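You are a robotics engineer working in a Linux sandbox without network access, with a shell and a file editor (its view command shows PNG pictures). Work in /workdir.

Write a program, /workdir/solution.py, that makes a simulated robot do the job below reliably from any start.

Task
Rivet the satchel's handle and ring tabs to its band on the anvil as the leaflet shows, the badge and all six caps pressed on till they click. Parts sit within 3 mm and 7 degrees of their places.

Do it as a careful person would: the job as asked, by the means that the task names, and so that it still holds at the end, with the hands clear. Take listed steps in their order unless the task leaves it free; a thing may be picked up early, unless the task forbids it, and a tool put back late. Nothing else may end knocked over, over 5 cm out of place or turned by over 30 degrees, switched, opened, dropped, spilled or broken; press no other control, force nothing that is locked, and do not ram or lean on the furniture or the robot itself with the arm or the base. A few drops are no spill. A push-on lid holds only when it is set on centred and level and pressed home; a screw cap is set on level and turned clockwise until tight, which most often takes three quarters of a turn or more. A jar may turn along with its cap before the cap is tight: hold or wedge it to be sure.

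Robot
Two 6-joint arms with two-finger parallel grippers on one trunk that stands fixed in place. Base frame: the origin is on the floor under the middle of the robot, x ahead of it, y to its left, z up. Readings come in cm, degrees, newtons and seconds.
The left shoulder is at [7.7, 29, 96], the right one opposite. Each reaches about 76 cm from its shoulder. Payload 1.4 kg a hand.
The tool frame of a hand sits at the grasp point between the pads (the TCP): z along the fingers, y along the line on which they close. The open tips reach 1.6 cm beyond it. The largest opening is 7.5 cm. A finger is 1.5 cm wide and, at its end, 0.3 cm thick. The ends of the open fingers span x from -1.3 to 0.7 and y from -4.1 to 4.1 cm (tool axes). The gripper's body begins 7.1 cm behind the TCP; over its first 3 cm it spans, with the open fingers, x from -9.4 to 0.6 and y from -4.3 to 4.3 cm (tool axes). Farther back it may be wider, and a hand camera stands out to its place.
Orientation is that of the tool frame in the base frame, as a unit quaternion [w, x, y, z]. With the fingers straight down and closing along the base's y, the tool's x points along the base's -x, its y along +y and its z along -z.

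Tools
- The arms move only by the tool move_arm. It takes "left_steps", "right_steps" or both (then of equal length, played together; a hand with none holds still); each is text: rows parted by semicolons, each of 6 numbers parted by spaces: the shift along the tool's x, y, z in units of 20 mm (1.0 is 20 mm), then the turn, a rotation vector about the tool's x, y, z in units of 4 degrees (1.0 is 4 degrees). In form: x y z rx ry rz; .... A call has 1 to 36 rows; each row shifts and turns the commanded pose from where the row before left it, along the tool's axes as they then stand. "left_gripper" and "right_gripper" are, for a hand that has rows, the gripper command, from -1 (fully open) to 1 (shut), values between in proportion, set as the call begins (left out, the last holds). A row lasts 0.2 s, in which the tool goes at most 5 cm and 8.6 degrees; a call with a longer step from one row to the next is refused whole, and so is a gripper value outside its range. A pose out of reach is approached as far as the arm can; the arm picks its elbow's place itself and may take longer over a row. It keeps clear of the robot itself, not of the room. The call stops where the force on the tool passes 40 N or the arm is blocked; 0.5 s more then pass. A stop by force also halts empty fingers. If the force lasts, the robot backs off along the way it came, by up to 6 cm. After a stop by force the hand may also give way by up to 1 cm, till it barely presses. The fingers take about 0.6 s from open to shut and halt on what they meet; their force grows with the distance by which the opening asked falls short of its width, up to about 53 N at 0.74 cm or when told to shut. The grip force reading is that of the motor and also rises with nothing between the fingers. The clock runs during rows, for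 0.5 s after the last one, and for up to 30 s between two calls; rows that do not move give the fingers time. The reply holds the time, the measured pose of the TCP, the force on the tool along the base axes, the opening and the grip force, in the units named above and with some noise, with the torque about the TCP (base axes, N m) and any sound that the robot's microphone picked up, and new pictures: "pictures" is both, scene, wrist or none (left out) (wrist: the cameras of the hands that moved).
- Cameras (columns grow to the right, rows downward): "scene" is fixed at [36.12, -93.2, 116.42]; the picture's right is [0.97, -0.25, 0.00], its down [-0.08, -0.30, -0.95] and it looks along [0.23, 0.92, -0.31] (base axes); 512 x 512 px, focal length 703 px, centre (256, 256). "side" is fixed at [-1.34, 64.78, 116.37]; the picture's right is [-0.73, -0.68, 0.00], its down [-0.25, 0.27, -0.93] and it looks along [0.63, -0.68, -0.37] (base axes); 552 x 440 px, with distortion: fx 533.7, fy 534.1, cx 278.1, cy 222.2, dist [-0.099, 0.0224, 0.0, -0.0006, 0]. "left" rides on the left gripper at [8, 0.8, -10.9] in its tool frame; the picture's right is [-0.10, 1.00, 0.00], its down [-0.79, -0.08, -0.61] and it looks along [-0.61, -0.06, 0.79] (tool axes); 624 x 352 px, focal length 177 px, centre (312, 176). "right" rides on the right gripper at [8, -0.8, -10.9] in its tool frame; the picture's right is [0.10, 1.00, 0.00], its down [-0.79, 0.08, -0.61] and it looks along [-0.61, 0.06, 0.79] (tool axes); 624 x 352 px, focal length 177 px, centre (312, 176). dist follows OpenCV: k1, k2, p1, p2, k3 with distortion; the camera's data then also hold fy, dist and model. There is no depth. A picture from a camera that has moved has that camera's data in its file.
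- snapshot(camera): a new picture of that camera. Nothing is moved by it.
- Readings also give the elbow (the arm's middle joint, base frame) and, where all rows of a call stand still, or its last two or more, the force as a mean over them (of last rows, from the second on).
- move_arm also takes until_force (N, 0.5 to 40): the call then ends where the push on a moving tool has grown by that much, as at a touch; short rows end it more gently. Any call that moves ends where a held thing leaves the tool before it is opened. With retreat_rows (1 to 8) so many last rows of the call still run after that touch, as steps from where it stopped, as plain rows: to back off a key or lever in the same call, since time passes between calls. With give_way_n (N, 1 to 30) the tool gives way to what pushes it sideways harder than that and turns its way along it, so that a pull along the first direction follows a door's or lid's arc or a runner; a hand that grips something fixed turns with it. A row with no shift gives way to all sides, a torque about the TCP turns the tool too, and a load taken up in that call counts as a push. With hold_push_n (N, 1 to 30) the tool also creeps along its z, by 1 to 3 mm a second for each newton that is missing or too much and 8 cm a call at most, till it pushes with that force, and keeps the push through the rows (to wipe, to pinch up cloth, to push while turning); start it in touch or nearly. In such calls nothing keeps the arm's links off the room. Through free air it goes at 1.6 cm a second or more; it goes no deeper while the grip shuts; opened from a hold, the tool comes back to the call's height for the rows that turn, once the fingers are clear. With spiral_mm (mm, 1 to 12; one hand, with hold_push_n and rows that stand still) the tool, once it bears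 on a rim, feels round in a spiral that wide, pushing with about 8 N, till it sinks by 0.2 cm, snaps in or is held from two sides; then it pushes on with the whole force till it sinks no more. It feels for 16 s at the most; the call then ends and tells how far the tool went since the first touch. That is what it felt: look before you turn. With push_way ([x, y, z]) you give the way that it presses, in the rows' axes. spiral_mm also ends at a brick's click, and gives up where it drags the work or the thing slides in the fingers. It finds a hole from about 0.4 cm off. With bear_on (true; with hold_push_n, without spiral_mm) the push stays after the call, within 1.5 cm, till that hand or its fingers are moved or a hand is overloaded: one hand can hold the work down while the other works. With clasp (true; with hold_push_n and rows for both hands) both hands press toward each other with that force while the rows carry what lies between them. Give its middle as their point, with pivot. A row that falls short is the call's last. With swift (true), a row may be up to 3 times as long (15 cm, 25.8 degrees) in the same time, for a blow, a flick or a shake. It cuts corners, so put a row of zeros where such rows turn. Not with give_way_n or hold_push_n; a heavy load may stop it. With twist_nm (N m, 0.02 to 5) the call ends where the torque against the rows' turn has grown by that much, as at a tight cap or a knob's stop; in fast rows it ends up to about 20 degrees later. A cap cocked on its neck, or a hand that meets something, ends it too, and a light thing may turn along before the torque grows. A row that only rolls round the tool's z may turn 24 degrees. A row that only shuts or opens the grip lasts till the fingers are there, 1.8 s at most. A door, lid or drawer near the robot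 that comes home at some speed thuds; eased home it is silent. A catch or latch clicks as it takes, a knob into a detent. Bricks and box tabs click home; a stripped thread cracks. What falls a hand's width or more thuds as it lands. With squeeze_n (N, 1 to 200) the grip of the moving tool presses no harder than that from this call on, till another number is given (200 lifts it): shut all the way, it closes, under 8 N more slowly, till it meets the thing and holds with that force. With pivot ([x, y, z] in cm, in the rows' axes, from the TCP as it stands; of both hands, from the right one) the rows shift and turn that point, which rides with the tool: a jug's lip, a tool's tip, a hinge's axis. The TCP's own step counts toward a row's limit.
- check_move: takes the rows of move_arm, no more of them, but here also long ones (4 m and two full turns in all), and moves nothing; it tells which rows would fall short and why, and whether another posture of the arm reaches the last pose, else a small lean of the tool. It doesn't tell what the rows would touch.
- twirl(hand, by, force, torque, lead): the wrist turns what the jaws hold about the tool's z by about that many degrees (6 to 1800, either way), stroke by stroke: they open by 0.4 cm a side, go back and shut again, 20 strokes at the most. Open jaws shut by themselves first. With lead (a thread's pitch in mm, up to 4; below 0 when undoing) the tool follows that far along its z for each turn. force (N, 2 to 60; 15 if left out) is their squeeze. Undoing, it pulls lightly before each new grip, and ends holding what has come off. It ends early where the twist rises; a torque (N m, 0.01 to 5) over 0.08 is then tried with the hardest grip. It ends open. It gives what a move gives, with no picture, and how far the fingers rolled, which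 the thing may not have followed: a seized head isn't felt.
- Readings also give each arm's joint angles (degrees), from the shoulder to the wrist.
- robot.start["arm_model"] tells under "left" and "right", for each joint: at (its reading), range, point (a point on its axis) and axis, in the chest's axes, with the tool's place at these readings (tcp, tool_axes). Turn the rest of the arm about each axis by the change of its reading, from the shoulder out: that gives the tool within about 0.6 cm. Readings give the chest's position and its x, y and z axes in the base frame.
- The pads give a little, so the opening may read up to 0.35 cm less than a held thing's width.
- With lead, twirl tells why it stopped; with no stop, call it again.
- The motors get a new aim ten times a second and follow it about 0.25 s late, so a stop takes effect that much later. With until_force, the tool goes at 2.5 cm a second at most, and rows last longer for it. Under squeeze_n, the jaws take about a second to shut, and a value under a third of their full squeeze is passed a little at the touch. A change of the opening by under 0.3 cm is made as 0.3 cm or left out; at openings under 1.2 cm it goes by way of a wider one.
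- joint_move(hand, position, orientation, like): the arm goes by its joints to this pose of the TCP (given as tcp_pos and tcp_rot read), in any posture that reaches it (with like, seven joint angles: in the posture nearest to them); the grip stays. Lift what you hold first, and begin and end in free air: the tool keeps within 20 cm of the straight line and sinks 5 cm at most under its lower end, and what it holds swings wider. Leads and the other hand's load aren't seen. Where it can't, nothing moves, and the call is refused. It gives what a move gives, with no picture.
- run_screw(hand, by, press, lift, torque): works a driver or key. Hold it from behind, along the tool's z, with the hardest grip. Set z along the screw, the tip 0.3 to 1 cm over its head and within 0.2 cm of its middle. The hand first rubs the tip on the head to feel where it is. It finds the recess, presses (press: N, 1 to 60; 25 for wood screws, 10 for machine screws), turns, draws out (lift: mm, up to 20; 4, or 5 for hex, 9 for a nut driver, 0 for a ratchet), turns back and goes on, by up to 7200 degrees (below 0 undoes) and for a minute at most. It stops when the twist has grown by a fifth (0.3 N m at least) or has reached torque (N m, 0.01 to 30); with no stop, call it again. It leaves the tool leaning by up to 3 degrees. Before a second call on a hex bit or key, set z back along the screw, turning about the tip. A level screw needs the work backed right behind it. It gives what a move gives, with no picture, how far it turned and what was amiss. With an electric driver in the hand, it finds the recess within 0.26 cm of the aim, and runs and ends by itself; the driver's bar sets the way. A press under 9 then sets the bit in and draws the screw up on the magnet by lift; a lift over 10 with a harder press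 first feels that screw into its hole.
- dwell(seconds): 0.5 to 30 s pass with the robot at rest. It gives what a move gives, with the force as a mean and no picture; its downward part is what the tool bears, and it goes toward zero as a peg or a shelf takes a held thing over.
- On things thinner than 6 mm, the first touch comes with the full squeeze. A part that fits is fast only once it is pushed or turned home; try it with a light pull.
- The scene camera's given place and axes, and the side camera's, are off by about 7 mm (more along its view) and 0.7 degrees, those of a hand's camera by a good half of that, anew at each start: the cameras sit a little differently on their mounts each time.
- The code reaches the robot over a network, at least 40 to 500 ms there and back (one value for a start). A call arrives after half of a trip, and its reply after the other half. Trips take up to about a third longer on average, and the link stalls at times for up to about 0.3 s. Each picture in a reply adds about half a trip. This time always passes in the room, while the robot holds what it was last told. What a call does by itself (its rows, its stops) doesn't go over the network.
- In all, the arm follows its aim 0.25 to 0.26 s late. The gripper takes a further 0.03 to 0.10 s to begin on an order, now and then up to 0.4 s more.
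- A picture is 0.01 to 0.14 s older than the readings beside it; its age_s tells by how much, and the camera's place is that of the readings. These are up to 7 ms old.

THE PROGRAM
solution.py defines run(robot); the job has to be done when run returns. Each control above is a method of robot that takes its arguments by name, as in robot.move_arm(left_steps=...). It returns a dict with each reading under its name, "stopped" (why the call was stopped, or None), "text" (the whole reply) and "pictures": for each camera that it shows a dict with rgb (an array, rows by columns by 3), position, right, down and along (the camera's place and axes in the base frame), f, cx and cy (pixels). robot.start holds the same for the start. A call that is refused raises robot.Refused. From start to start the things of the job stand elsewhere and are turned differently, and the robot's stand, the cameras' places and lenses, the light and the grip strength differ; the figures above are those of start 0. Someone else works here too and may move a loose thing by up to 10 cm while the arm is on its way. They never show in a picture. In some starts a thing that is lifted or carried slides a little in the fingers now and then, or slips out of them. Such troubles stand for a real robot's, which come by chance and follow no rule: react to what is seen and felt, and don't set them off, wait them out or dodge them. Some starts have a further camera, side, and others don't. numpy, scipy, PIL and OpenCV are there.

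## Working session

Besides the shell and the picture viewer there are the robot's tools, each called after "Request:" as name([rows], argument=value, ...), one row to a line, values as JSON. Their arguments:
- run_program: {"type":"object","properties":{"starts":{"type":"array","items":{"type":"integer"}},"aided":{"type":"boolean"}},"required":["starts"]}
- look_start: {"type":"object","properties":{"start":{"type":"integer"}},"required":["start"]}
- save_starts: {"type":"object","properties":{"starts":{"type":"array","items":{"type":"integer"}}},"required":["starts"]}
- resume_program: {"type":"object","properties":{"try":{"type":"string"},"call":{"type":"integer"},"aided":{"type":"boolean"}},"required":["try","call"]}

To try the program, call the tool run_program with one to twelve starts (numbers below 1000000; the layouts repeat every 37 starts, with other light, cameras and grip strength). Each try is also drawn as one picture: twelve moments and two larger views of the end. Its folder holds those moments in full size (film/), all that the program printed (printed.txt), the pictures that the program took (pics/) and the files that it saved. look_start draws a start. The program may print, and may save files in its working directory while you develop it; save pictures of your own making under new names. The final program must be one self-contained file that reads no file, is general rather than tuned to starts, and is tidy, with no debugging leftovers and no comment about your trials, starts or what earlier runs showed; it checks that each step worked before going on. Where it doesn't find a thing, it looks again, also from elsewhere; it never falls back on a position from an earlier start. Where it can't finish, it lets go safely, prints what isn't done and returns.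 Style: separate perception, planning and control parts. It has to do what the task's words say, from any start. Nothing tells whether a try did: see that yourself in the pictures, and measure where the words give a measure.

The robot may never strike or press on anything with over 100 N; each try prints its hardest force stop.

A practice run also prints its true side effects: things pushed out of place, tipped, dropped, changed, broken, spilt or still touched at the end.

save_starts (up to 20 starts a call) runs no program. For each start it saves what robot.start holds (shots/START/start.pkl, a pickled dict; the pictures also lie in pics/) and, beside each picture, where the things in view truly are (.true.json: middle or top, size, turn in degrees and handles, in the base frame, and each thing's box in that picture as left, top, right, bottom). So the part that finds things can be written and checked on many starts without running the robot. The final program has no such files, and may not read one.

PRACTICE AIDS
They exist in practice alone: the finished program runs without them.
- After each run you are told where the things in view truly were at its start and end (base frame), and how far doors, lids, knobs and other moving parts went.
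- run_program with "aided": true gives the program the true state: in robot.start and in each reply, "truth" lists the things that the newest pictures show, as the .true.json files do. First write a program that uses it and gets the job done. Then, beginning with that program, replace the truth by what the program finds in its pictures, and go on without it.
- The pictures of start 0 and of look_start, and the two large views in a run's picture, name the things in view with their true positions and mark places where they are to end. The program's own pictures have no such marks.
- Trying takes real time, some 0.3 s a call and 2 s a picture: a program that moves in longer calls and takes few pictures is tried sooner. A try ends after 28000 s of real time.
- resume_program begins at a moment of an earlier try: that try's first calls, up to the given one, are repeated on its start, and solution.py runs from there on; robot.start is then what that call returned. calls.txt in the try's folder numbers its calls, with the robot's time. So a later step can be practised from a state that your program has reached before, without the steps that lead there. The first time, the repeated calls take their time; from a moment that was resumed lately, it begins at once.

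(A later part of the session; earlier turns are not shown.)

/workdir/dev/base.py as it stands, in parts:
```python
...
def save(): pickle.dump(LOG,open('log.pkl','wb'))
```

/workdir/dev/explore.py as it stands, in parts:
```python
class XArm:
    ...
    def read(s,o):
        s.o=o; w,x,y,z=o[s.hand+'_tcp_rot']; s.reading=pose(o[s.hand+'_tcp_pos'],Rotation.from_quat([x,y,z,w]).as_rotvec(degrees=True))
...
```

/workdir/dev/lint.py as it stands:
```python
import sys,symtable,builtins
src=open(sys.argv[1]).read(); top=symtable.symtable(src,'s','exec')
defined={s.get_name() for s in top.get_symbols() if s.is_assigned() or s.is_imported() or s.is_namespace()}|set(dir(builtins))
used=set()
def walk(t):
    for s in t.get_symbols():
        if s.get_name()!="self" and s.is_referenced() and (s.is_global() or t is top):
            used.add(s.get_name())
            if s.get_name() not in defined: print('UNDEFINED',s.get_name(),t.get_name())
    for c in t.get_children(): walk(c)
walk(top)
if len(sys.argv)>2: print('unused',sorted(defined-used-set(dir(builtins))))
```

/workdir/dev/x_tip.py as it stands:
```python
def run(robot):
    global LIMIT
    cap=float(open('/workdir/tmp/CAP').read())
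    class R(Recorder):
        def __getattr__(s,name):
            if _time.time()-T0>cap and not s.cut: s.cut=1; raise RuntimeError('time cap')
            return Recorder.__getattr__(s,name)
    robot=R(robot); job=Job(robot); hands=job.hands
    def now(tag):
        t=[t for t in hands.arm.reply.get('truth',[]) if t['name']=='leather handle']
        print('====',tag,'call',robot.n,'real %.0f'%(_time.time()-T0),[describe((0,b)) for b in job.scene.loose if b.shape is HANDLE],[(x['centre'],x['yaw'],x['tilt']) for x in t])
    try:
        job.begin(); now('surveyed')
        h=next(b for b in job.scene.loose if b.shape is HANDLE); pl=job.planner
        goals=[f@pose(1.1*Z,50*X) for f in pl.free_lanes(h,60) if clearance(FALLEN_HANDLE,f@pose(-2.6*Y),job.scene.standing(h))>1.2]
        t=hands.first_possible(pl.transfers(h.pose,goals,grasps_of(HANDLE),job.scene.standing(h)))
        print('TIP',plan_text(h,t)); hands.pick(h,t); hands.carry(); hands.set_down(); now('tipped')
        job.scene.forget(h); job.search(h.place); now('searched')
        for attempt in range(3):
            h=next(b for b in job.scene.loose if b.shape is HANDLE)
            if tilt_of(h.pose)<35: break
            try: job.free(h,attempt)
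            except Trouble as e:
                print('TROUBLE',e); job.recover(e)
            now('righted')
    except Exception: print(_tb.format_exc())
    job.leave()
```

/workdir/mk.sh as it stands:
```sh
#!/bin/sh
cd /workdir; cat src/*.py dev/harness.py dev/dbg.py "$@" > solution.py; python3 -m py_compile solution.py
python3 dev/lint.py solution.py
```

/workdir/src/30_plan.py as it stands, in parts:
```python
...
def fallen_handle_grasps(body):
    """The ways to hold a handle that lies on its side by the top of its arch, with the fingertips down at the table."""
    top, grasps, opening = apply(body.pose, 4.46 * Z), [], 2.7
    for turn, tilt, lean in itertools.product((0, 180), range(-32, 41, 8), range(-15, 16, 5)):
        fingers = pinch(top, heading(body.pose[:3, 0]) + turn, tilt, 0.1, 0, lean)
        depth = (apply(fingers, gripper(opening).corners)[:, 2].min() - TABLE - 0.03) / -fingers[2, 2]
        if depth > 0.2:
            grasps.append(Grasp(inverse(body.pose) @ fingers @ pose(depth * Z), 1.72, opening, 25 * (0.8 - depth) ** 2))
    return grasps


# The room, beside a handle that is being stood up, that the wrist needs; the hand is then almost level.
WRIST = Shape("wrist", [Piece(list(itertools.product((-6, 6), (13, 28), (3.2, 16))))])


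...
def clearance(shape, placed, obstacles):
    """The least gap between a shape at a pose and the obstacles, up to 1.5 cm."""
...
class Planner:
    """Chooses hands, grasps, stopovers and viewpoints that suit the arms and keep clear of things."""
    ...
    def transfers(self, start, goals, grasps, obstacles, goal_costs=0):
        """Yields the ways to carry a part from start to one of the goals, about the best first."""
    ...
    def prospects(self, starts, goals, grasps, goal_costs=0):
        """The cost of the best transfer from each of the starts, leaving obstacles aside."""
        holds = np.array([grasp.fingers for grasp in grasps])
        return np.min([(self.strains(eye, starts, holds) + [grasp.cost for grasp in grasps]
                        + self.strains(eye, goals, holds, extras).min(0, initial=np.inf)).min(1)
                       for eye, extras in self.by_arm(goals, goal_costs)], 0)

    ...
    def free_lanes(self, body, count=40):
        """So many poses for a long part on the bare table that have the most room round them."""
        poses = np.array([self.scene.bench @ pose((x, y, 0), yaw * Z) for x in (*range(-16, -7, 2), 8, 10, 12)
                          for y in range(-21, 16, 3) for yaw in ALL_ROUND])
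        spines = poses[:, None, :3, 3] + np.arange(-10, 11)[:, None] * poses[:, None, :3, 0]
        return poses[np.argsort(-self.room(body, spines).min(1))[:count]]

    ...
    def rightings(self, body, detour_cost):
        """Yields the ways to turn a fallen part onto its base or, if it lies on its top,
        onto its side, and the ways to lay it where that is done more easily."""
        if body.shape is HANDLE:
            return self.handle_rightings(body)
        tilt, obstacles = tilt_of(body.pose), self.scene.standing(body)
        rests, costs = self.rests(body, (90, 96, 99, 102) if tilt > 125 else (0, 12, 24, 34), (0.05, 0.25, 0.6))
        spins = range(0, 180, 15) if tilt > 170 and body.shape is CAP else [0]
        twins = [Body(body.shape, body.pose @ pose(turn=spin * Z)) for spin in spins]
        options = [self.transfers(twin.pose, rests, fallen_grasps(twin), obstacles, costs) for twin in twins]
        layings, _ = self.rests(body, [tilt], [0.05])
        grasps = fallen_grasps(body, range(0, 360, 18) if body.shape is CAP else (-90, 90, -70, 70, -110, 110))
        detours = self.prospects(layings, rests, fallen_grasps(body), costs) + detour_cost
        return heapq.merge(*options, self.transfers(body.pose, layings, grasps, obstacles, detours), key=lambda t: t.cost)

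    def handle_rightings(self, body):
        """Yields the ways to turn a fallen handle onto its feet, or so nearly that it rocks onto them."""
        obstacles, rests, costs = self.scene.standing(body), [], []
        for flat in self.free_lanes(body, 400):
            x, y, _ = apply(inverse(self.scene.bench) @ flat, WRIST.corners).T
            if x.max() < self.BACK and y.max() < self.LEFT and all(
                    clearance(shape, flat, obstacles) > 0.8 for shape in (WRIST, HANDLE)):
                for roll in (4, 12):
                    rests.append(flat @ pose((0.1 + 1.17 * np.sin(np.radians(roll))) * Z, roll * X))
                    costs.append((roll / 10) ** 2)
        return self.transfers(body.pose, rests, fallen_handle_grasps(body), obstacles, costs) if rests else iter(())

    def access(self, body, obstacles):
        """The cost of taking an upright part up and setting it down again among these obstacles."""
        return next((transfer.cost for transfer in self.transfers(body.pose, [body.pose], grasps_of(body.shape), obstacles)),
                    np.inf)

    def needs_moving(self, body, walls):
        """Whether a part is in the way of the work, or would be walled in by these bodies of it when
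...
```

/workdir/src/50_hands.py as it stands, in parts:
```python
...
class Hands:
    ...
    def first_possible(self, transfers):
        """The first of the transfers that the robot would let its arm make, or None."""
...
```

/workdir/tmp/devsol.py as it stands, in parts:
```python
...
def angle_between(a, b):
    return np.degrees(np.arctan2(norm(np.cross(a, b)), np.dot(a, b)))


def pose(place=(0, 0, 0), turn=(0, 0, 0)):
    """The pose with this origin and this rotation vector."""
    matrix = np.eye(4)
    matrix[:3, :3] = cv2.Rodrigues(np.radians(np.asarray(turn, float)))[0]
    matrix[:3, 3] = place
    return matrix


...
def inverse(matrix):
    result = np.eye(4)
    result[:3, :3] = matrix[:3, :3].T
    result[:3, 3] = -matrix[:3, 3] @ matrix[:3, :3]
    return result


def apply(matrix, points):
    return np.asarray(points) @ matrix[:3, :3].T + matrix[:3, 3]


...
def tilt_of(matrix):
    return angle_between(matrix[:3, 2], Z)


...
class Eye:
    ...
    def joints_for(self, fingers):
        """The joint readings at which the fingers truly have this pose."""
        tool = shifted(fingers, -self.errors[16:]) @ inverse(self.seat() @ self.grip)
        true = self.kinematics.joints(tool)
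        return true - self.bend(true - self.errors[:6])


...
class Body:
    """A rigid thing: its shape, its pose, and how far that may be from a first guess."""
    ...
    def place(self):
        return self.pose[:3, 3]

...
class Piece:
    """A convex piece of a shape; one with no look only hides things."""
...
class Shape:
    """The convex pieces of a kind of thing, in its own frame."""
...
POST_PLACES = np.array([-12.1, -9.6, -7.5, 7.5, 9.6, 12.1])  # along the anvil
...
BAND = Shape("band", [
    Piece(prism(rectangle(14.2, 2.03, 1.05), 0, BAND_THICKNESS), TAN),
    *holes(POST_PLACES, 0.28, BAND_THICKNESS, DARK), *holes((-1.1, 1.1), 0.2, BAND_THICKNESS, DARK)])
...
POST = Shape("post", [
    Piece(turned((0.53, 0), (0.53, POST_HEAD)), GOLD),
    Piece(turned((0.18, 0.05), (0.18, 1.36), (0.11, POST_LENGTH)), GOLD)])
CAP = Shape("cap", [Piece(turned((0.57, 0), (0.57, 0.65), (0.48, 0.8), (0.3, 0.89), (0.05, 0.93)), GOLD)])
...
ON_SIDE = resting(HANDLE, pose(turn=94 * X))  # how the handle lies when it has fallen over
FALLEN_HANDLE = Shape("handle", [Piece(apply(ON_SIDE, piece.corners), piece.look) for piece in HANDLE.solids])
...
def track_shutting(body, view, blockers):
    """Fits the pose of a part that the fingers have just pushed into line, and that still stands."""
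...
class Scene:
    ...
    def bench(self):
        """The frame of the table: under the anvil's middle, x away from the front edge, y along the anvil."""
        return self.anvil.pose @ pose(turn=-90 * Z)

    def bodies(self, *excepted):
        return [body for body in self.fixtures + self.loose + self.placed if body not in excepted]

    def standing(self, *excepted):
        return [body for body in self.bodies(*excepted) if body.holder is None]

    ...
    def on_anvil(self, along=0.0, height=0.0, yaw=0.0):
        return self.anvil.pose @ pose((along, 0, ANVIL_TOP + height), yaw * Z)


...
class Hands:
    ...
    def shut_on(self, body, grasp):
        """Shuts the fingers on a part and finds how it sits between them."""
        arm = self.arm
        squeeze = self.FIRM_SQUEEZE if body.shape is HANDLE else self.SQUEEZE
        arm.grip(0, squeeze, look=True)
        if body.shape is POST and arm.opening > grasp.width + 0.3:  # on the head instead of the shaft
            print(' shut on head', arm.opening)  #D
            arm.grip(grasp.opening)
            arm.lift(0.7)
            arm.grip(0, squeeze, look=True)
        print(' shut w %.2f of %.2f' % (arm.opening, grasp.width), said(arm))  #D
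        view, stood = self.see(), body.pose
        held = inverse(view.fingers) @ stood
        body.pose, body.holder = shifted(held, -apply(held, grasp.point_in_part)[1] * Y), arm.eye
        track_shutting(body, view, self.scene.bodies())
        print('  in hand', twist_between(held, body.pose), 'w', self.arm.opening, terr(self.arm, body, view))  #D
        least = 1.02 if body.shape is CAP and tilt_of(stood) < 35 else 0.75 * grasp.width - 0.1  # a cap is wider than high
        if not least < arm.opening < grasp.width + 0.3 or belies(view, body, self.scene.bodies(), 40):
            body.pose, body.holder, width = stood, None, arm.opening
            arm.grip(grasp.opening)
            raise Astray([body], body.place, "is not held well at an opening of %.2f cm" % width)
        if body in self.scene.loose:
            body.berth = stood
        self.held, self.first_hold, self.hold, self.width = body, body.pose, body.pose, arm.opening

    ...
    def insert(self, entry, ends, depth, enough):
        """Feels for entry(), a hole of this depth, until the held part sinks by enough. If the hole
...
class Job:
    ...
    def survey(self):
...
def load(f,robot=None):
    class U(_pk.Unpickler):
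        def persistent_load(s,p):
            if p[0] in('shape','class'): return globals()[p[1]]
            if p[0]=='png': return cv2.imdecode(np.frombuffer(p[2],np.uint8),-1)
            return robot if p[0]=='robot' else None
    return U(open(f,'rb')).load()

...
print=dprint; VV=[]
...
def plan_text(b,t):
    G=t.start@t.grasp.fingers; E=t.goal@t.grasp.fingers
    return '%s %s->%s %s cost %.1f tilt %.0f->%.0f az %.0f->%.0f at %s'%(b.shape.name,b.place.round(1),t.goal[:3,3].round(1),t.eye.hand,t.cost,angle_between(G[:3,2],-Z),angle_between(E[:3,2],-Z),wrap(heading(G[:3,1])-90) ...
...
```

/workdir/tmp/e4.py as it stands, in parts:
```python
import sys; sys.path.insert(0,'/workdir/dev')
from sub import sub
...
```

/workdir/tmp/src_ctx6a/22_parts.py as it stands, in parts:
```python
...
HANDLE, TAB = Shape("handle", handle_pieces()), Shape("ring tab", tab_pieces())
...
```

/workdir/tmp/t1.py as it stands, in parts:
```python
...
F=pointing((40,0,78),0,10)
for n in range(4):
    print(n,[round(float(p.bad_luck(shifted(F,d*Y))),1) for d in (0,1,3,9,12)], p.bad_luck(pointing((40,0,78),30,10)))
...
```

View /workdir/runs/067_start302/film.png

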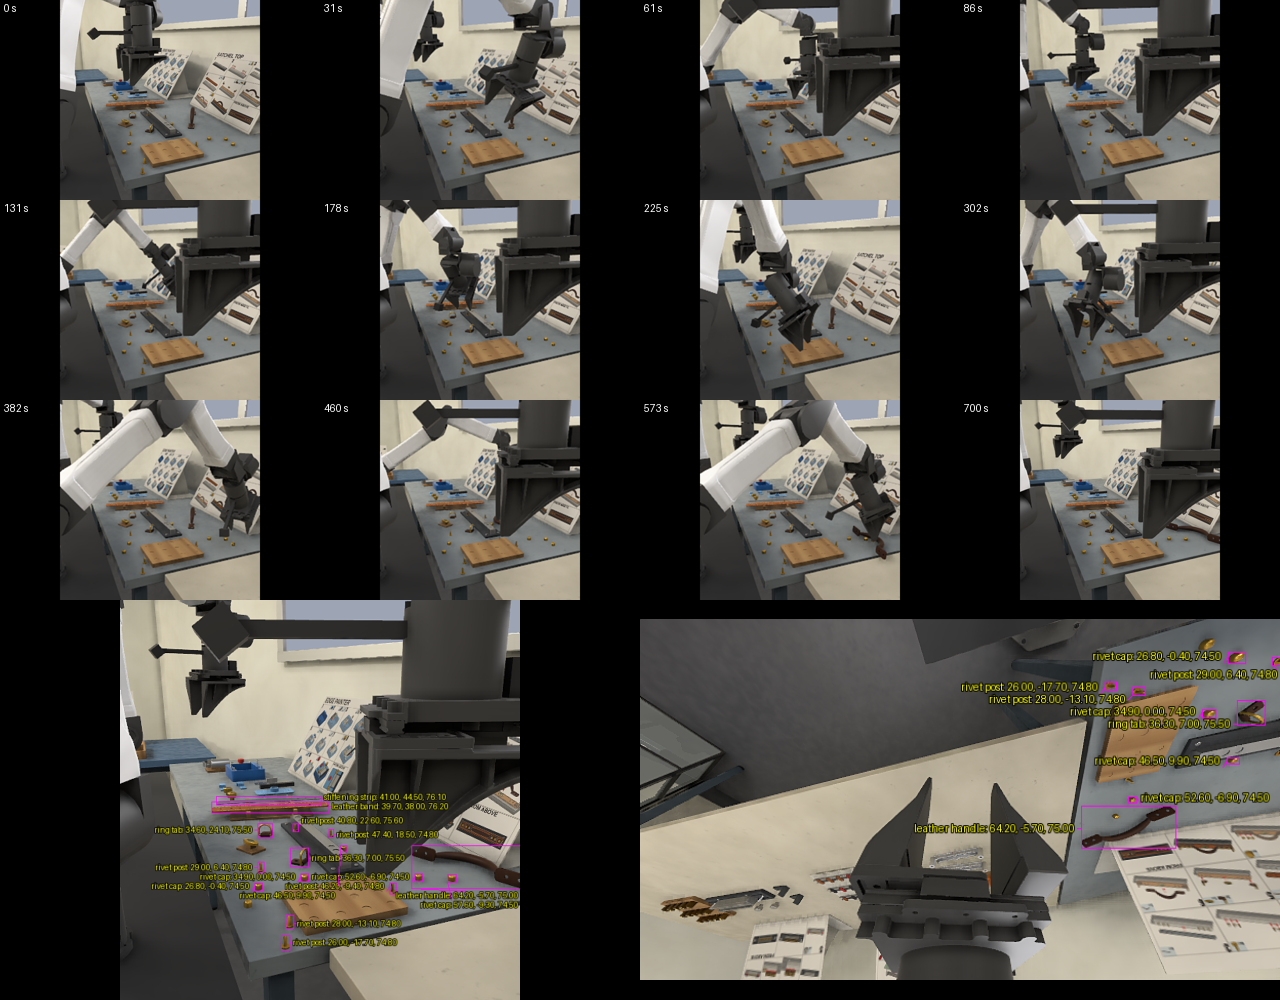

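```bash
cd /workdir; python3 - <<'E'
import sys; sys.path.insert(0,'/workdir/dev'); from sub import sub
s=open('src/30_plan.py').read()
a=s.index('    def handle_rightings('); b=s.index('    def access(self')
s=s[:a]+'''    def handle_rightings(self, body):
        """Yields the ways to turn a fallen handle so nearly upright that it rocks onto its feet. The hand
        then points away from its shoulder, and is steep enough to keep the forearm off the table."""
        obstacles, flats = self.scene.standing(body), []
        for flat in self.free_lanes(body, 600):
            x, y, _ = apply(inverse(self.scene.bench) @ flat, WRIST.corners).T
            if x.max() < self.BACK and y.max() < self.LEFT and all(
                    clearance(shape, flat, obstacles) > 0.5 for shape in (WRIST, HANDLE)):
                flats.append(flat)
        grasps = [grasp for grasp in fallen_handle_grasps(body) if (ROCKING @ grasp.fingers)[2, 2] < -0.26]
        if not (flats and grasps):
            return iter(())
        swings = np.array([[angle_between(flat[:3, 1], (eye.kinematics.base - flat[:3, 3]) * [1, 1, 0]) for flat in flats]
                           for eye in self.eyes])
        return self.transfers(body.pose, [flat @ ROCKING for flat in flats], grasps, obstacles,
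                              np.where(swings < 45, (swings / 20) ** 2, np.inf))

'''+s[b:]
open('src/30_plan.py','w').write(s)
sub('30','''# The room, beside a handle that is being stood up, that the wrist needs; the hand is then almost level.
WRIST = Shape("wrist", [Piece(list(itertools.product((-6, 6), (13, 28), (3.2, 16))))])
''','''# The pose in which a handle that is being stood up is let go, and the room that the low wrist then needs.
ROCKING = pose(0.33 * Z, 12 * X)
WRIST = Shape("wrist", [Piece([(x, y, z) for x in (-6, 6) for y, z in ((5, 1.2), (28, 5.5), (28, 16), (5, 16))])])
''')
sub('30','range(-15, 16, 5)','range(-20, 21, 5)')
sub('30','25 * (0.8 - depth) ** 2','15 * (0.8 - depth) ** 2')
sub('50','''        track_shutting(body, view, self.scene.bodies())
''','''        if body.shape is not HANDLE or tilt_of(stood) < 35:  # the table keeps a fallen handle from rolling
            track_shutting(body, view, self.scene.bodies())
''')
E
cat src/*.py dev/harness.py dev/dbg.py > tmp/devsol.py
cat > tmp/t_plan2.py <<'E'
import sys,time,glob; sys.path.insert(0,'/workdir/tmp')
import devsol; from devsol import *
import builtins; print=builtins.print; devsol.print=print
for s in sys.argv[1:]:
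    S=load('/workdir/runs/067_start%s/survey.pkl'%s); sc=S['sc']; V=S['V']
    eyes=list({v.eye:0 for v in V})
    h=[b for b in sc.loose if b.shape is HANDLE][0]
    pl=Planner(sc,eyes); print(s,sc.anvil.place,h.place)
    sc.loose=[b for b in sc.loose if b.shape in (CAP,HANDLE)]
    sc.placed=[Body(BAND,sc.on_anvil(0,0.15)),Body(TAB,sc.on_anvil(12.1,0.45)),Body(TAB,sc.on_anvil(-12.1,0.45,180))]+[Body(POST,sc.on_anvil(a,-0.2)) for a in POST_PLACES]
    for x,y,yaw in ((9,3,90),(9,3,-90),(-10,5,90),(-10,5,-90),(11,0,20),(6.5,3,-90)):
        h.pose=sc.bench@pose((x,y,0),yaw*Z)@ON_SIDE
        t0=time.time(); t=next(pl.rightings(h,5),None)
        print('  ',x,y,yaw,t and plan_text(h,t)[6:], t and t.eye.joints_for(t.goal@t.grasp.fingers).round(),'%.1fs'%(time.time()-t0),flush=True)
E
(timeout 40 python3 tmp/t_plan2.py 302 310 > tmp/o0.txt 2>&1 & timeout 40 python3 tmp/t_plan2.py 303 305 > tmp/o1.txt 2>&1; wait); cat tmp/o0.txt tmp/o1.txt
ls runs/067_start302/pics | grep png | awk -F_ '$1>140' | tr '\n' ' '
python3 - <<'E'
from PIL import Image, ImageDraw
import glob
fs=[f for f in sorted(glob.glob('/workdir/runs/067_start302/pics/*.png')) if 147<=int(f.split('/')[-1].split('_')[0])<=164 or 223<=int(f.split('/')[-1].split('_')[0])<=237][:6]
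W=Image.new('RGB',(624*2,352*3))
for k,f in enumerate(fs):
    im=Image.open(f).convert('RGB'); ImageDraw.Draw(im).text((5,5),f[-14:],fill=(255,0,0)); W.paste(im,(k%2*624,k//2*352))
W.save('/workdir/tmp/m302.png')
E
```

```text
302 [42.18 13.95 74.  ] [56.91 12.54 74.  ]
   9 3 90  [48.7 16.9 75.2]->[54.1 -7.1 74.3] left cost 13.3 tilt 19->73 az -90->-90 at [-0.2 -0.4  4.4] [ 50.  66.  91. -47. 122. -73.] 0.6s
   9 3 -90  [53.7 16.9 75.2]->[54.1 -7.1 74.3] left cost 5.6 tilt 15->67 az 90->-90 at [-0.1 -0.4  4.4] [ 52.  70.  71. -18. 137. -62.] 0.6s
   -10 5 90  [29.7 19.  75.2]->[54.1 -7.1 74.3] left cost 5.4 tilt 15->67 az -90->-90 at [-0.1 -0.4  4.4] [ 52.  70.  71. -18. 137. -62.] 0.6s
   -10 5 -90  [34.7 19.  75.2]->[54.1 -7.1 74.3] left cost 47.0 tilt 10->72 az 90->-90 at [-0.1 -0.6  4.4] [ 53.  72.  73. -28. 140. -67.] 0.7s
   11 0 20  [52.3 16.3 75.2]->[32.2  5.  74.3] left cost 36.5 tilt 28->69 az 20->60 at [ 0.2 -0.2  4.4] [ 62.  44. 158. -79. 143. 110.] 0.5s
   6.5 3 -90 None None 0.6s
310 [51.97  8.99 74.  ] [58.79  8.9  74.  ]
   9 3 90 None None 0.7s
   9 3 -90  [63.5 12.  75.2]->[42.  -0.  74.3] left cost 3.1 tilt 13->72 az 90->-120 at [-0.  -0.5  4.4] [ 55.  55. 129. -72. 122. -81.] 0.7s
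   -10 5 90 None None 0.7s
   -10 5 -90  [44.5 14.  75.2]->[40.  -3.  74.3] left cost 2.3 tilt 13->72 az -90->45 at [ 0.  -0.5  4.4] [ 32.  55. 131. -77.  70.  85.] 0.7s
   11 0 20 None None 0.6s
   6.5 3 -90 None None 0.7s
303 [51.95  8.66 74.  ] [62.96 -0.05 74.  ]
   9 3 90 None None 0.6s
   9 3 -90  [63.5 11.6 75.2]->[39.9 -9.3 74.3] left cost 1.9 tilt 10->72 az 90->-135 at [-0.1 -0.6  4.4] [ 58.  55. 125. -75. 102. -90.] 0.6s
   -10 5 90  [39.4 13.7 75.2]->[39.9 -9.3 74.3] left cost 1.1 tilt 10->72 az -90->-135 at [-0.1 -0.6  4.4] [ 58.  55. 125. -75. 102. -90.] 0.6s
   -10 5 -90  [44.5 13.7 75.2]->[39.9 -9.3 74.3] left cost 1.4 tilt 10->72 az -90->45 at [ 0.1 -0.6  4.4] [ 44.  55. 128. -77.  88.  85.] 0.6s
   11 0 20 None None 0.6s
   6.5 3 -90 None None 0.7s
305 [46.91  9.32 74.  ] [55.52 14.14 74.  ]
   9 3 90 None None 0.6s
   9 3 -90  [58.4 12.4 75.2]->[37.   0.2 74.3] left cost 3.1 tilt 13->72 az 90->-120 at [-0.  -0.5  4.4] [ 62.  54. 135. -76. 127. -81.] 0.6s
   -10 5 90  [34.4 14.2 75.2]->[37.   0.2 74.3] left cost 3.2 tilt 13->72 az -90->-120 at [-0.  -0.5  4.4] [ 62.  54. 135. -76. 127. -81.] 0.6s
   -10 5 -90  [39.4 14.3 75.2]->[35.  -5.8 74.3] left cost 3.8 tilt 26->74 az -90->45 at [-0.1 -0.4  4.4] [ 33.  57. 130. -76.  54.  83.] 0.7s
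   11 0 20 None None 0.6s
   6.5 3 -90 None None 0.7s
142_left.png 145_left.png 149_left.png 152_left.png 160_left.png 162_left.png 165_left.png 167_left.png 169_left.png 179_left.png 182_left.png 185_left.png 198_left.png 201_right.png 204_right.png 216_right.png 218_right.png 222_right.png 225_right.png 228_right.png 236_right.png 238_right.png 241_right.png 244_right.png 246_right.png 257_right.png 260_right.png 263_right.png 275_right.png 278_right.png 280_right.png 
```

View /workdir/tmp/m302.png

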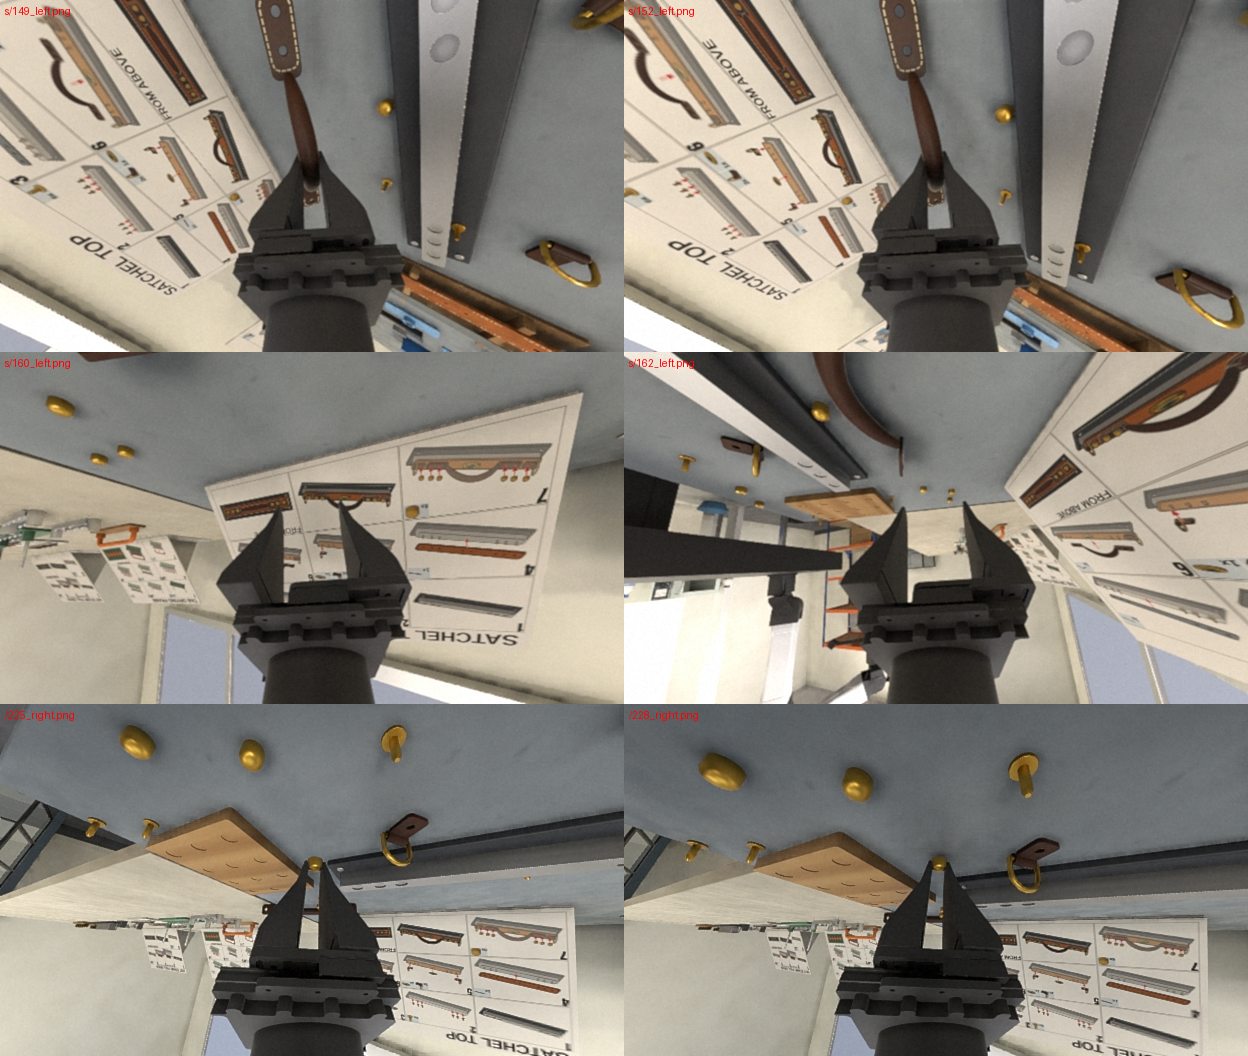

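```bash
cd /workdir; python3 - <<'E'
import sys; sys.path.insert(0,'/workdir/dev'); from sub import sub
s=open('src/30_plan.py').read()
a=s.index('    def handle_rightings('); b=s.index('    def access(self')
s=s[:a]+'''    def handle_stands(self, lanes, obstacles):
        """The poses in which a handle that is being stood up can be let go, and their costs for each arm:
        the hand is then low, and should point away from its shoulder."""
        def free(lane):
            x, y, _ = apply(inverse(self.scene.bench) @ lane, WRIST.corners).T
            return x.max() < self.BACK and y.max() < self.LEFT and all(
                clearance(shape, lane, obstacles) > 0.5 for shape in (WRIST, HANDLE))

        lanes = list(filter(free, lanes))
        swings = np.array([[angle_between(lane[:3, 1], (eye.kinematics.base - lane[:3, 3]) * [1, 1, 0]) for lane in lanes]
                           for eye in self.eyes])
        return [lane @ ROCKING for lane in lanes], np.where(swings < 45, (swings / 20) ** 2, np.inf)

    def handle_rightings(self, body, detour_cost):
        """Yields the ways to turn a fallen handle so nearly upright that it rocks onto its feet, with the hand
        steep enough to keep the forearm off the table, and the ways to lay it where that is done more easily."""
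        obstacles, lanes, grasps = self.scene.standing(body), self.free_lanes(body, 600), fallen_handle_grasps(body)
        stands, costs = self.handle_stands(lanes, obstacles)
        steep = [grasp for grasp in grasps if (ROCKING @ grasp.fingers)[2, 2] < -0.26]
        if not (stands and steep):
            return iter(())
        options = [self.transfers(body.pose, stands, steep, obstacles, costs)]
        layings = [lane @ ON_SIDE for lane in lanes[:200] if clearance(FALLEN_HANDLE, lane, obstacles) > 1.4]
        if layings:
            detours = self.prospects(layings, stands, steep, costs) + detour_cost
            options.append(self.transfers(body.pose, layings, grasps, obstacles, detours))
        return heapq.merge(*options, key=lambda transfer: transfer.cost)

'''+s[b:]
open('src/30_plan.py','w').write(s)
sub('30','return self.handle_rightings(body)','return self.handle_rightings(body, 5 + detour_cost)')
E
cat src/*.py dev/harness.py dev/dbg.py > tmp/devsol.py
sed -i "s/'%.1fs'%(time.time()-t0)/t and 'roll %.0f'%tilt_of(t.goal),'%.1fs'%(time.time()-t0)/" tmp/t_plan2.py
(timeout 60 python3 tmp/t_plan2.py 302 310 > tmp/o0.txt 2>&1 & timeout 60 python3 tmp/t_plan2.py 303 305 > tmp/o1.txt 2>&1; wait); cat tmp/o0.txt tmp/o1.txt
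python3 - <<'E'
from PIL import Image, ImageDraw
fs=['/workdir/runs/067_start302/pics/'+n+'.png' for n in ('182_left','185_left','198_left','260_right','263_right','275_right')]
W=Image.new('RGB',(624*2,352*3))
for k,f in enumerate(fs):
    im=Image.open(f).convert('RGB'); ImageDraw.Draw(im).text((5,5),f[-14:],fill=(255,0,0)); W.paste(im,(k//3*624,k%3*352))
W.save('/workdir/tmp/m302.png')
E
```

```text
302 [42.18 13.95 74.  ] [56.91 12.54 74.  ]
   9 3 90  [48.7 16.9 75.2]->[36.7  8.  75.2] left cost 12.5 tilt 8->8 az 90->-90 at [-0.  -0.8  4.5] [ 48.  44.  99.  42.  96. -41.] roll 94 0.9s
   9 3 -90  [53.7 16.9 75.2]->[54.1 -7.1 74.3] left cost 5.6 tilt 15->67 az 90->-90 at [-0.1 -0.4  4.4] [ 52.  70.  71. -18. 137. -62.] roll 12 0.9s
   -10 5 90  [29.7 19.  75.2]->[54.1 -7.1 74.3] left cost 5.4 tilt 15->67 az -90->-90 at [-0.1 -0.4  4.4] [ 52.  70.  71. -18. 137. -62.] roll 12 0.9s
   -10 5 -90  [34.7 19.  75.2]->[36.7  8.  75.2] left cost 14.6 tilt 13->13 az -90->-90 at [ 0.2 -0.5  4.6] [ 40.  40. 104.  38.  78. -49.] roll 94 1.5s
   11 0 20  [52.3 16.3 75.2]->[36.7  8.  75.2] left cost 12.9 tilt 16->16 az 20->-90 at [ 0.3 -0.7  4.5] [ 40.  31. 120.  18.  78. -48.] roll 94 0.8s
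   6.5 3 -90  [51.2 16.9 75.2]->[36.7  8.  75.2] left cost 16.0 tilt 15->15 az -90->-90 at [ 0.1 -0.4  4.6] [ 41.  48.  91.  52.  81. -49.] roll 94 1.5s
310 [51.97  8.99 74.  ] [58.79  8.9  74.  ]
   9 3 90  [58.5 12.  75.2]->[38.4  6.7 75.2] left cost 15.6 tilt 20->20 az 90->-75 at [ 0.1 -0.3  4.6] [ 38.  57.  73.  62.  75. -39.] roll 94 0.9s
   9 3 -90  [63.5 12.  75.2]->[42.  -0.  74.3] left cost 3.1 tilt 13->72 az 90->-120 at [-0.  -0.5  4.4] [ 55.  55. 129. -72. 122. -81.] roll 12 1.0s
   -10 5 90 None None None 1.2s
   -10 5 -90  [44.5 14.  75.2]->[40.  -3.  74.3] left cost 2.3 tilt 13->72 az -90->45 at [ 0.  -0.5  4.4] [ 32.  55. 131. -77.  70.  85.] roll 12 1.0s
   11 0 20  [62.1 11.3 75.2]->[42.4  3.7 75.2] left cost 15.1 tilt 40->40 az 20->-75 at [ 0.4 -0.3  4.5] [ 32.  37. 117.  -3.  61. -34.] roll 94 0.9s
   6.5 3 -90 None None None 1.1s
303 [51.95  8.66 74.  ] [62.96 -0.05 74.  ]
   9 3 90  [58.4 11.7 75.2]->[38.4 15.3 75.2] left cost 15.4 tilt 20->20 az 90->-75 at [ 0.1 -0.3  4.6] [ 28.  47.  95.  52.  75. -53.] roll 94 0.8s
   9 3 -90  [63.5 11.6 75.2]->[39.9 -9.3 74.3] left cost 1.9 tilt 10->72 az 90->-135 at [-0.1 -0.6  4.4] [ 58.  55. 125. -75. 102. -90.] roll 12 0.9s
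   -10 5 90  [39.4 13.7 75.2]->[39.9 -9.3 74.3] left cost 1.1 tilt 10->72 az -90->-135 at [-0.1 -0.6  4.4] [ 58.  55. 125. -75. 102. -90.] roll 12 0.9s
   -10 5 -90  [44.5 13.7 75.2]->[39.9 -9.3 74.3] left cost 1.4 tilt 10->72 az -90->45 at [ 0.1 -0.6  4.4] [ 44.  55. 128. -77.  88.  85.] roll 12 0.9s
   11 0 20  [62.1 11.  75.2]->[40.4 14.  75.2] left cost 14.8 tilt 40->40 az 20->-105 at [ 0.4 -0.3  4.5] [ 12.  37. 114.  34.  49. -98.] roll 94 0.8s
   6.5 3 -90 None None None 1.0s
305 [46.91  9.32 74.  ] [55.52 14.14 74.  ]
   9 3 90  [53.4 12.4 75.2]->[28.6 -2.2 75.2] left cost 13.6 tilt 40->40 az -90->-105 at [-0.4 -0.3  4.5] [ 42.  38. 115.   2.  55. -60.] roll 94 0.8s
   9 3 -90  [58.4 12.4 75.2]->[37.   0.2 74.3] left cost 3.1 tilt 13->72 az 90->-120 at [-0.  -0.5  4.4] [ 62.  54. 135. -76. 127. -81.] roll 12 0.9s
   -10 5 90  [34.4 14.2 75.2]->[37.   0.2 74.3] left cost 3.2 tilt 13->72 az -90->-120 at [-0.  -0.5  4.4] [ 62.  54. 135. -76. 127. -81.] roll 12 1.3s
   -10 5 -90  [39.4 14.3 75.2]->[35.  -5.8 74.3] left cost 3.8 tilt 26->74 az -90->45 at [-0.1 -0.4  4.4] [ 33.  57. 130. -76.  54.  83.] roll 12 1.0s
   11 0 20  [57.  11.8 75.2]->[57.4 21.4 75.2] left cost 13.8 tilt 40->40 az 20->-90 at [ 0.5 -0.4  4.5] [  1.  59.  70.  49.  48. -91.] roll 94 0.9s
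   6.5 3 -90  [55.9 12.4 75.2]->[30.6 -2.1 75.2] left cost 19.6 tilt 22->22 az 90->-105 at [-0.  -0.3  4.6] [ 61.  61.  70.  51. 110. -44.] roll 94 1.5s
```

View /workdir/tmp/m302.png

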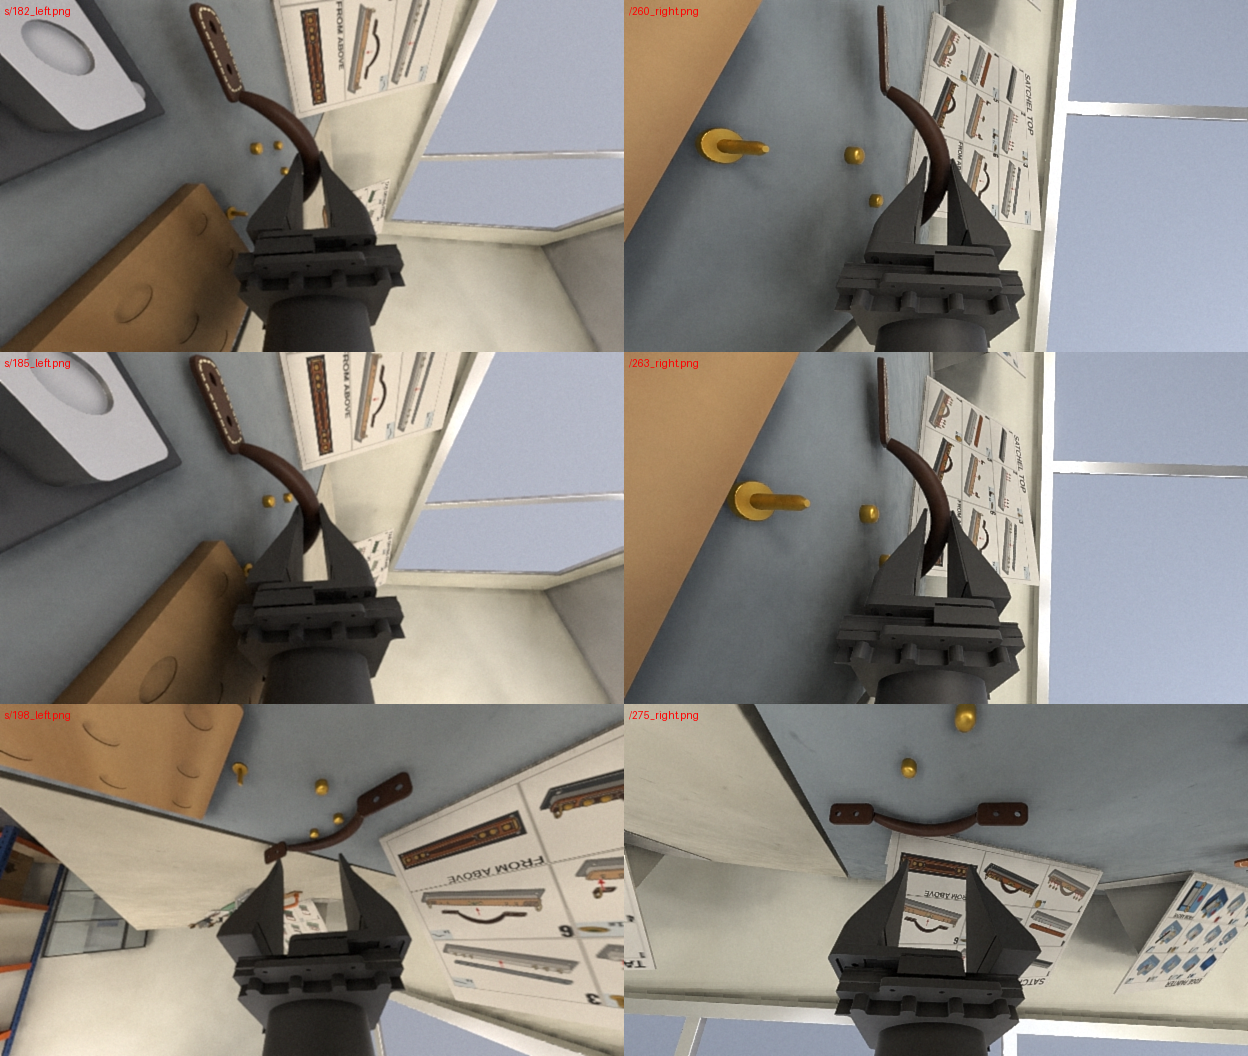

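```bash
cd /workdir; python3 - <<'E'
s=open('dev/x_tip.py').read()
s=s.replace("        t=hands.first_possible(pl.transfers(h.pose,goals","        if job.scene.anvil.place[0]>50: goals=[g for g in [f@pose(1.1*Z,50*X) for f in pl.free_lanes(h,500) if f[0,1]<-0.8 and f[0,3]>job.scene.anvil.place[0] and clearance(FALLEN_HANDLE,f@pose(-2.6*Y),job.scene.standing(h))>1.2 and clearance(HANDLE,f,job.scene.standing(h))>1.2]] or goals\n        t=hands.first_possible(pl.transfers(h.pose,goals")
s=s.replace("range(3)","range(4)")
open('dev/x_tip.py','w').write(s)
E
echo 600 > tmp/CAP; ./mk.sh dev/x_tip.py
```

```text
(no output)
```

Request:
run_program(starts=[302,310,303,311], aided=true)

```text
start 302: the program ran to its end; ended at 541 s after 163 calls; force stops 0; side effects: none; picture: runs/068_start302/film.png
truly, at the start (base frame, cm): stiffening strip middle [41.0, 44.5, 76.1], turned -11.0 degrees; leather band middle [39.7, 38.0, 76.2], turned -11.0 degrees; rivet post middle [28.0, -13.1, 74.8], turned 103.0 degrees; rivet post middle [46.2, -9.4, 74.8], turned -104.0 degrees; rivet post middle [29.0, 6.4, 74.8], turned 82.0 degrees; rivet post middle [47.4, 18.5, 74.8], turned 155.0 degrees; rivet post middle [40.8, 22.6, 75.6], turned 112.0 degrees; rivet post middle [26.0, -17.7, 74.8], turned -17.0 degrees; leather handle middle [57.2, 12.6, 76.7], turned 58.0 degrees; ring tab middle [34.6, 24.1, 75.5], turned -113.0 degrees; ring tab middle [36.3, 7.0, 75.5], turned -45.0 degrees; rivet cap middle [57.6, -9.3, 74.5], turned -159.0 degrees; rivet cap middle [52.6, -6.9, 74.5], turned 83.0 degrees; rivet cap middle [57.3, -13.3, 74.5], turned 72.0 degrees; rivet cap middle [26.8, -0.4, 74.5], turned -142.0 degrees; rivet cap middle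 [46.5, 9.9, 74.5], turned -75.0 degrees
truly, at the end (base frame, cm): stiffening strip middle [41.0, 44.5, 76.1], turned -11.0 degrees; leather band middle [39.7, 38.0, 76.2], turned -11.0 degrees; rivet post middle [28.0, -13.1, 74.8], turned 103.0 degrees; rivet post middle [46.1, -9.4, 74.8], turned -105.0 degrees; rivet post middle [29.0, 6.4, 74.8], turned 82.0 degrees; rivet post middle [47.4, 18.5, 74.8], turned 155.0 degrees; rivet post middle [40.8, 22.6, 75.6], turned 112.0 degrees; rivet post middle [26.0, -17.7, 74.8], turned -17.0 degrees; leather handle middle [54.9, -7.3, 76.7], turned 86.0 degrees; ring tab middle [34.6, 24.1, 75.5], turned -113.0 degrees; ring tab middle [36.3, 7.0, 75.5], turned -45.0 degrees; rivet cap middle [57.6, -9.3, 74.5], turned -159.0 degrees; rivet cap middle [52.6, -6.9, 74.5], turned 83.0 degrees; rivet cap middle [57.3, -13.3, 74.5], turned 72.0 degrees; rivet cap middle [26.8, -0.4, 74.5], turned -142.0 degrees; rivet cap middle [46.5, 9.9, 74.5], turned -75.0 degrees

start 310: the program ran to its end; ended at 412 s after 115 calls; force stops 0; side effects: none; picture: runs/068_start310/film.png
truly, at the start (base frame, cm): stiffening strip middle [50.4, 38.4, 76.1], turned -14.0 degrees; leather band middle [48.7, 31.9, 76.2], turned -14.0 degrees; rivet post middle [36.5, 14.9, 74.8], turned 69.0 degrees; rivet post middle [36.1, -13.7, 74.8], turned 177.0 degrees; rivet post middle [34.7, -6.5, 74.8], turned -138.0 degrees; rivet post middle [37.7, -8.7, 74.8], turned 9.0 degrees; rivet post middle [48.5, 4.5, 74.8], turned 120.0 degrees; leather handle middle [59.4, 8.9, 76.7], turned -83.0 degrees; ring tab middle [38.3, -1.9, 75.5], turned 132.0 degrees; ring tab middle [42.6, 5.8, 75.5],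 turned -120.0 degrees; rivet cap middle [67.0, -16.8, 74.5], turned -40.0 degrees; rivet cap middle [59.3, -12.4, 74.5], turned -99.0 degrees; rivet cap middle [50.1, 11.6, 75.3], turned 173.0 degrees; rivet cap middle [65.8, 9.5, 74.5], turned -81.0 degrees; rivet cap middle [42.4, -13.3, 75.7], turned 35.0 degrees; rivet cap middle [69.7, 0.5, 74.5], turned 109.0 degrees
truly, at the end (base frame, cm): stiffening strip middle [50.4, 38.4, 76.1], turned -14.0 degrees; leather band middle [48.7, 31.9, 76.2], turned -14.0 degrees; rivet post middle [36.5, 14.9, 74.8], turned 69.0 degrees; rivet post middle [47.5, -2.7, 74.8], turned 107.0 degrees; rivet post middle [36.1, -13.7, 74.8], turned 177.0 degrees; rivet post middle [34.7, -6.5, 74.8], turned -138.0 degrees; rivet post middle [45.8, -8.0, 74.8], turned 40.0 degrees; rivet post middle [48.5, 4.5, 74.8], turned 120.0 degrees; leather handle middle [59.7, 8.9, 76.7], turned -87.0 degrees; ring tab middle [38.3, -1.9, 75.5], turned 132.0 degrees; ring tab middle [42.6, 5.8, 75.5], turned -120.0 degrees; rivet cap middle [67.0, -16.8, 74.5], turned -40.0 degrees; rivet cap middle [59.3, -12.4, 74.5], turned -99.0 degrees; rivet cap middle [50.1, 11.6, 75.3], turned 173.0 degrees; rivet cap middle [65.8, 9.5, 74.5], turned -81.0 degrees; rivet cap middle [42.4, -13.3, 75.7], turned 35.0 degrees

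start 303: the program ran to its end; ended at 472 s after 136 calls; force stops 0; side effects: none; picture: runs/068_start303/film.png
truly, at the start (base frame, cm): stiffening strip middle [44.3, 39.3, 76.1], turned 12.0 degrees; leather band middle [45.7, 32.8, 76.2], turned 12.0 degrees; rivet post middle [37.2, 10.5, 74.8], turned 62.0 degrees; rivet post middle [57.4, -6.5, 74.4], turned -132.0 degrees; rivet post middle [40.3, -3.3, 74.8], turned 109.0 degrees; rivet post middle [37.4, -11.5, 74.8], turned 33.0 degrees; rivet post middle [45.4, -0.2, 74.8], turned -57.0 degrees; leather handle middle [63.5, 0.3, 76.7], turned 94.0 degrees; ring tab middle [58.0, 16.5, 75.5], turned 52.0 degrees; ring tab middle [35.8, 23.4, 75.5], turned -38.0 degrees; rivet cap middle [68.0, -18.3, 74.5], turned -59.0 degrees; rivet cap middle [51.4, -19.7, 75.7], turned 27.0 degrees; rivet cap middle [34.9, -0.3, 74.5], turned -149.0 degrees; rivet cap middle [41.2, 0.0, 74.5], turned 137.0 degrees; rivet cap middle [44.9, 16.5, 74.5], turned -36.0 degrees; rivet cap middle [58.8, -20.8, 74.5], turned -113.0 degrees
truly, at the end (base frame, cm): stiffening strip middle [44.3, 39.3, 76.1], turned 12.0 degrees; leather band middle [45.7, 32.8, 76.2], turned 12.0 degrees; rivet post middle [37.2, 10.5, 74.8], turned 62.0 degrees; rivet post middle [57.4, -6.5, 74.4], turned -132.0 degrees; rivet post middle [40.3, -3.3, 74.8], turned 109.0 degrees; rivet post middle [54.4, 5.1, 75.6], turned 123.0 degrees; rivet post middle [37.4, -11.5, 74.8], turned 33.0 degrees; rivet post middle [45.4, -0.2, 74.8], turned -57.0 degrees; leather handle middle [63.7, 0.3, 76.7], turned 97.0 degrees; ring tab middle [58.0, 16.5, 75.5], turned 52.0 degrees; ring tab middle [35.8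, 23.4, 75.5], turned -38.0 degrees; rivet cap middle [68.0, -18.3, 74.5], turned -59.0 degrees; rivet cap middle [34.9, -0.3, 74.5], turned -149.0 degrees; rivet cap middle [41.2, 0.0, 74.5], turned 137.0 degrees; rivet cap middle [44.9, 16.5, 74.5], turned -36.0 degrees; oval badge middle [46.7, 5.9, 75.6], turned -111.0 degrees

start 311: the program ran to its end; ended at 753 s after 222 calls; force stops 0; side effects: none; picture: runs/068_start311/film.png
truly, at the start (base frame, cm): stiffening strip middle [39.9, 36.8, 76.1], turned 4.0 degrees; leather band middle [40.4, 30.1, 76.2], turned 4.0 degrees; rivet post middle [27.4, -22.0, 74.8], turned 50.0 degrees; rivet post middle [28.4, -3.2, 74.8], turned 104.0 degrees; leather handle middle [56.0, 9.3, 76.7], turned -96.0 degrees; ring tab middle [60.7, 25.2, 75.5], turned 120.0 degrees; ring tab middle [34.1, 11.8, 75.5], turned 37.0 degrees; rivet cap middle [52.5, 0.7, 74.5], turned -21.0 degrees; rivet cap middle [40.1, 1.3, 74.5], turned 163.0 degrees; rivet cap middle [33.4, -12.6, 75.7], turned 139.0 degrees; rivet cap middle [38.6, 10.2, 74.5], turned 112.0 degrees; oval badge middle [38.5, -4.0, 75.6], turned -69.0 degrees; strap rest middle [40.1, 33.3, 75.0], turned -86.0 degrees; badge rest middle [38.5, -4.0, 74.7], turned -69.0 degrees; thumb nut middle [38.5, 51.0, 75.1], turned -90.0 degrees; rivet block middle [41.0, -15.3, 74.6], turned -90.0 degrees
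truly, at the end (base frame, cm): stiffening strip middle [39.9, 36.8, 76.1], turned 4.0 degrees; leather band middle [40.4, 30.1, 76.2], turned 4.0 degrees; rivet post middle [27.4, -22.0, 74.8], turned 50.0 degrees; rivet post middle [54.0, -18.2, 74.8], turned 177.0 degrees; rivet post middle [28.4, -3.2, 74.8], turned 104.0 degrees; leather handle middle [31.2, 9.4, 75.0], turned 113.0 degrees; ring tab middle [60.7, 25.2, 75.5], turned 120.0 degrees; ring tab middle [37.0, 19.7, 75.5], turned 57.0 degrees; rivet cap middle [52.5, 0.7, 74.5], turned -21.0 degrees; rivet cap middle [51.0, -6.6, 74.5], turned 31.0 degrees; rivet cap middle [40.1, 1.3, 74.5], turned 163.0 degrees; rivet cap middle [33.4, -12.6, 75.7], turned 139.0 degrees; rivet cap middle [38.6, 10.2, 74.5], turned 112.0 degrees; oval badge middle [38.5, -4.0, 75.6], turned -69.0 degrees; thumb nut middle [38.5, 51.0, 75.1], turned -90.0 degrees; strap rest middle [40.1, 33.3, 75.0], turned -86.0 degrees
```

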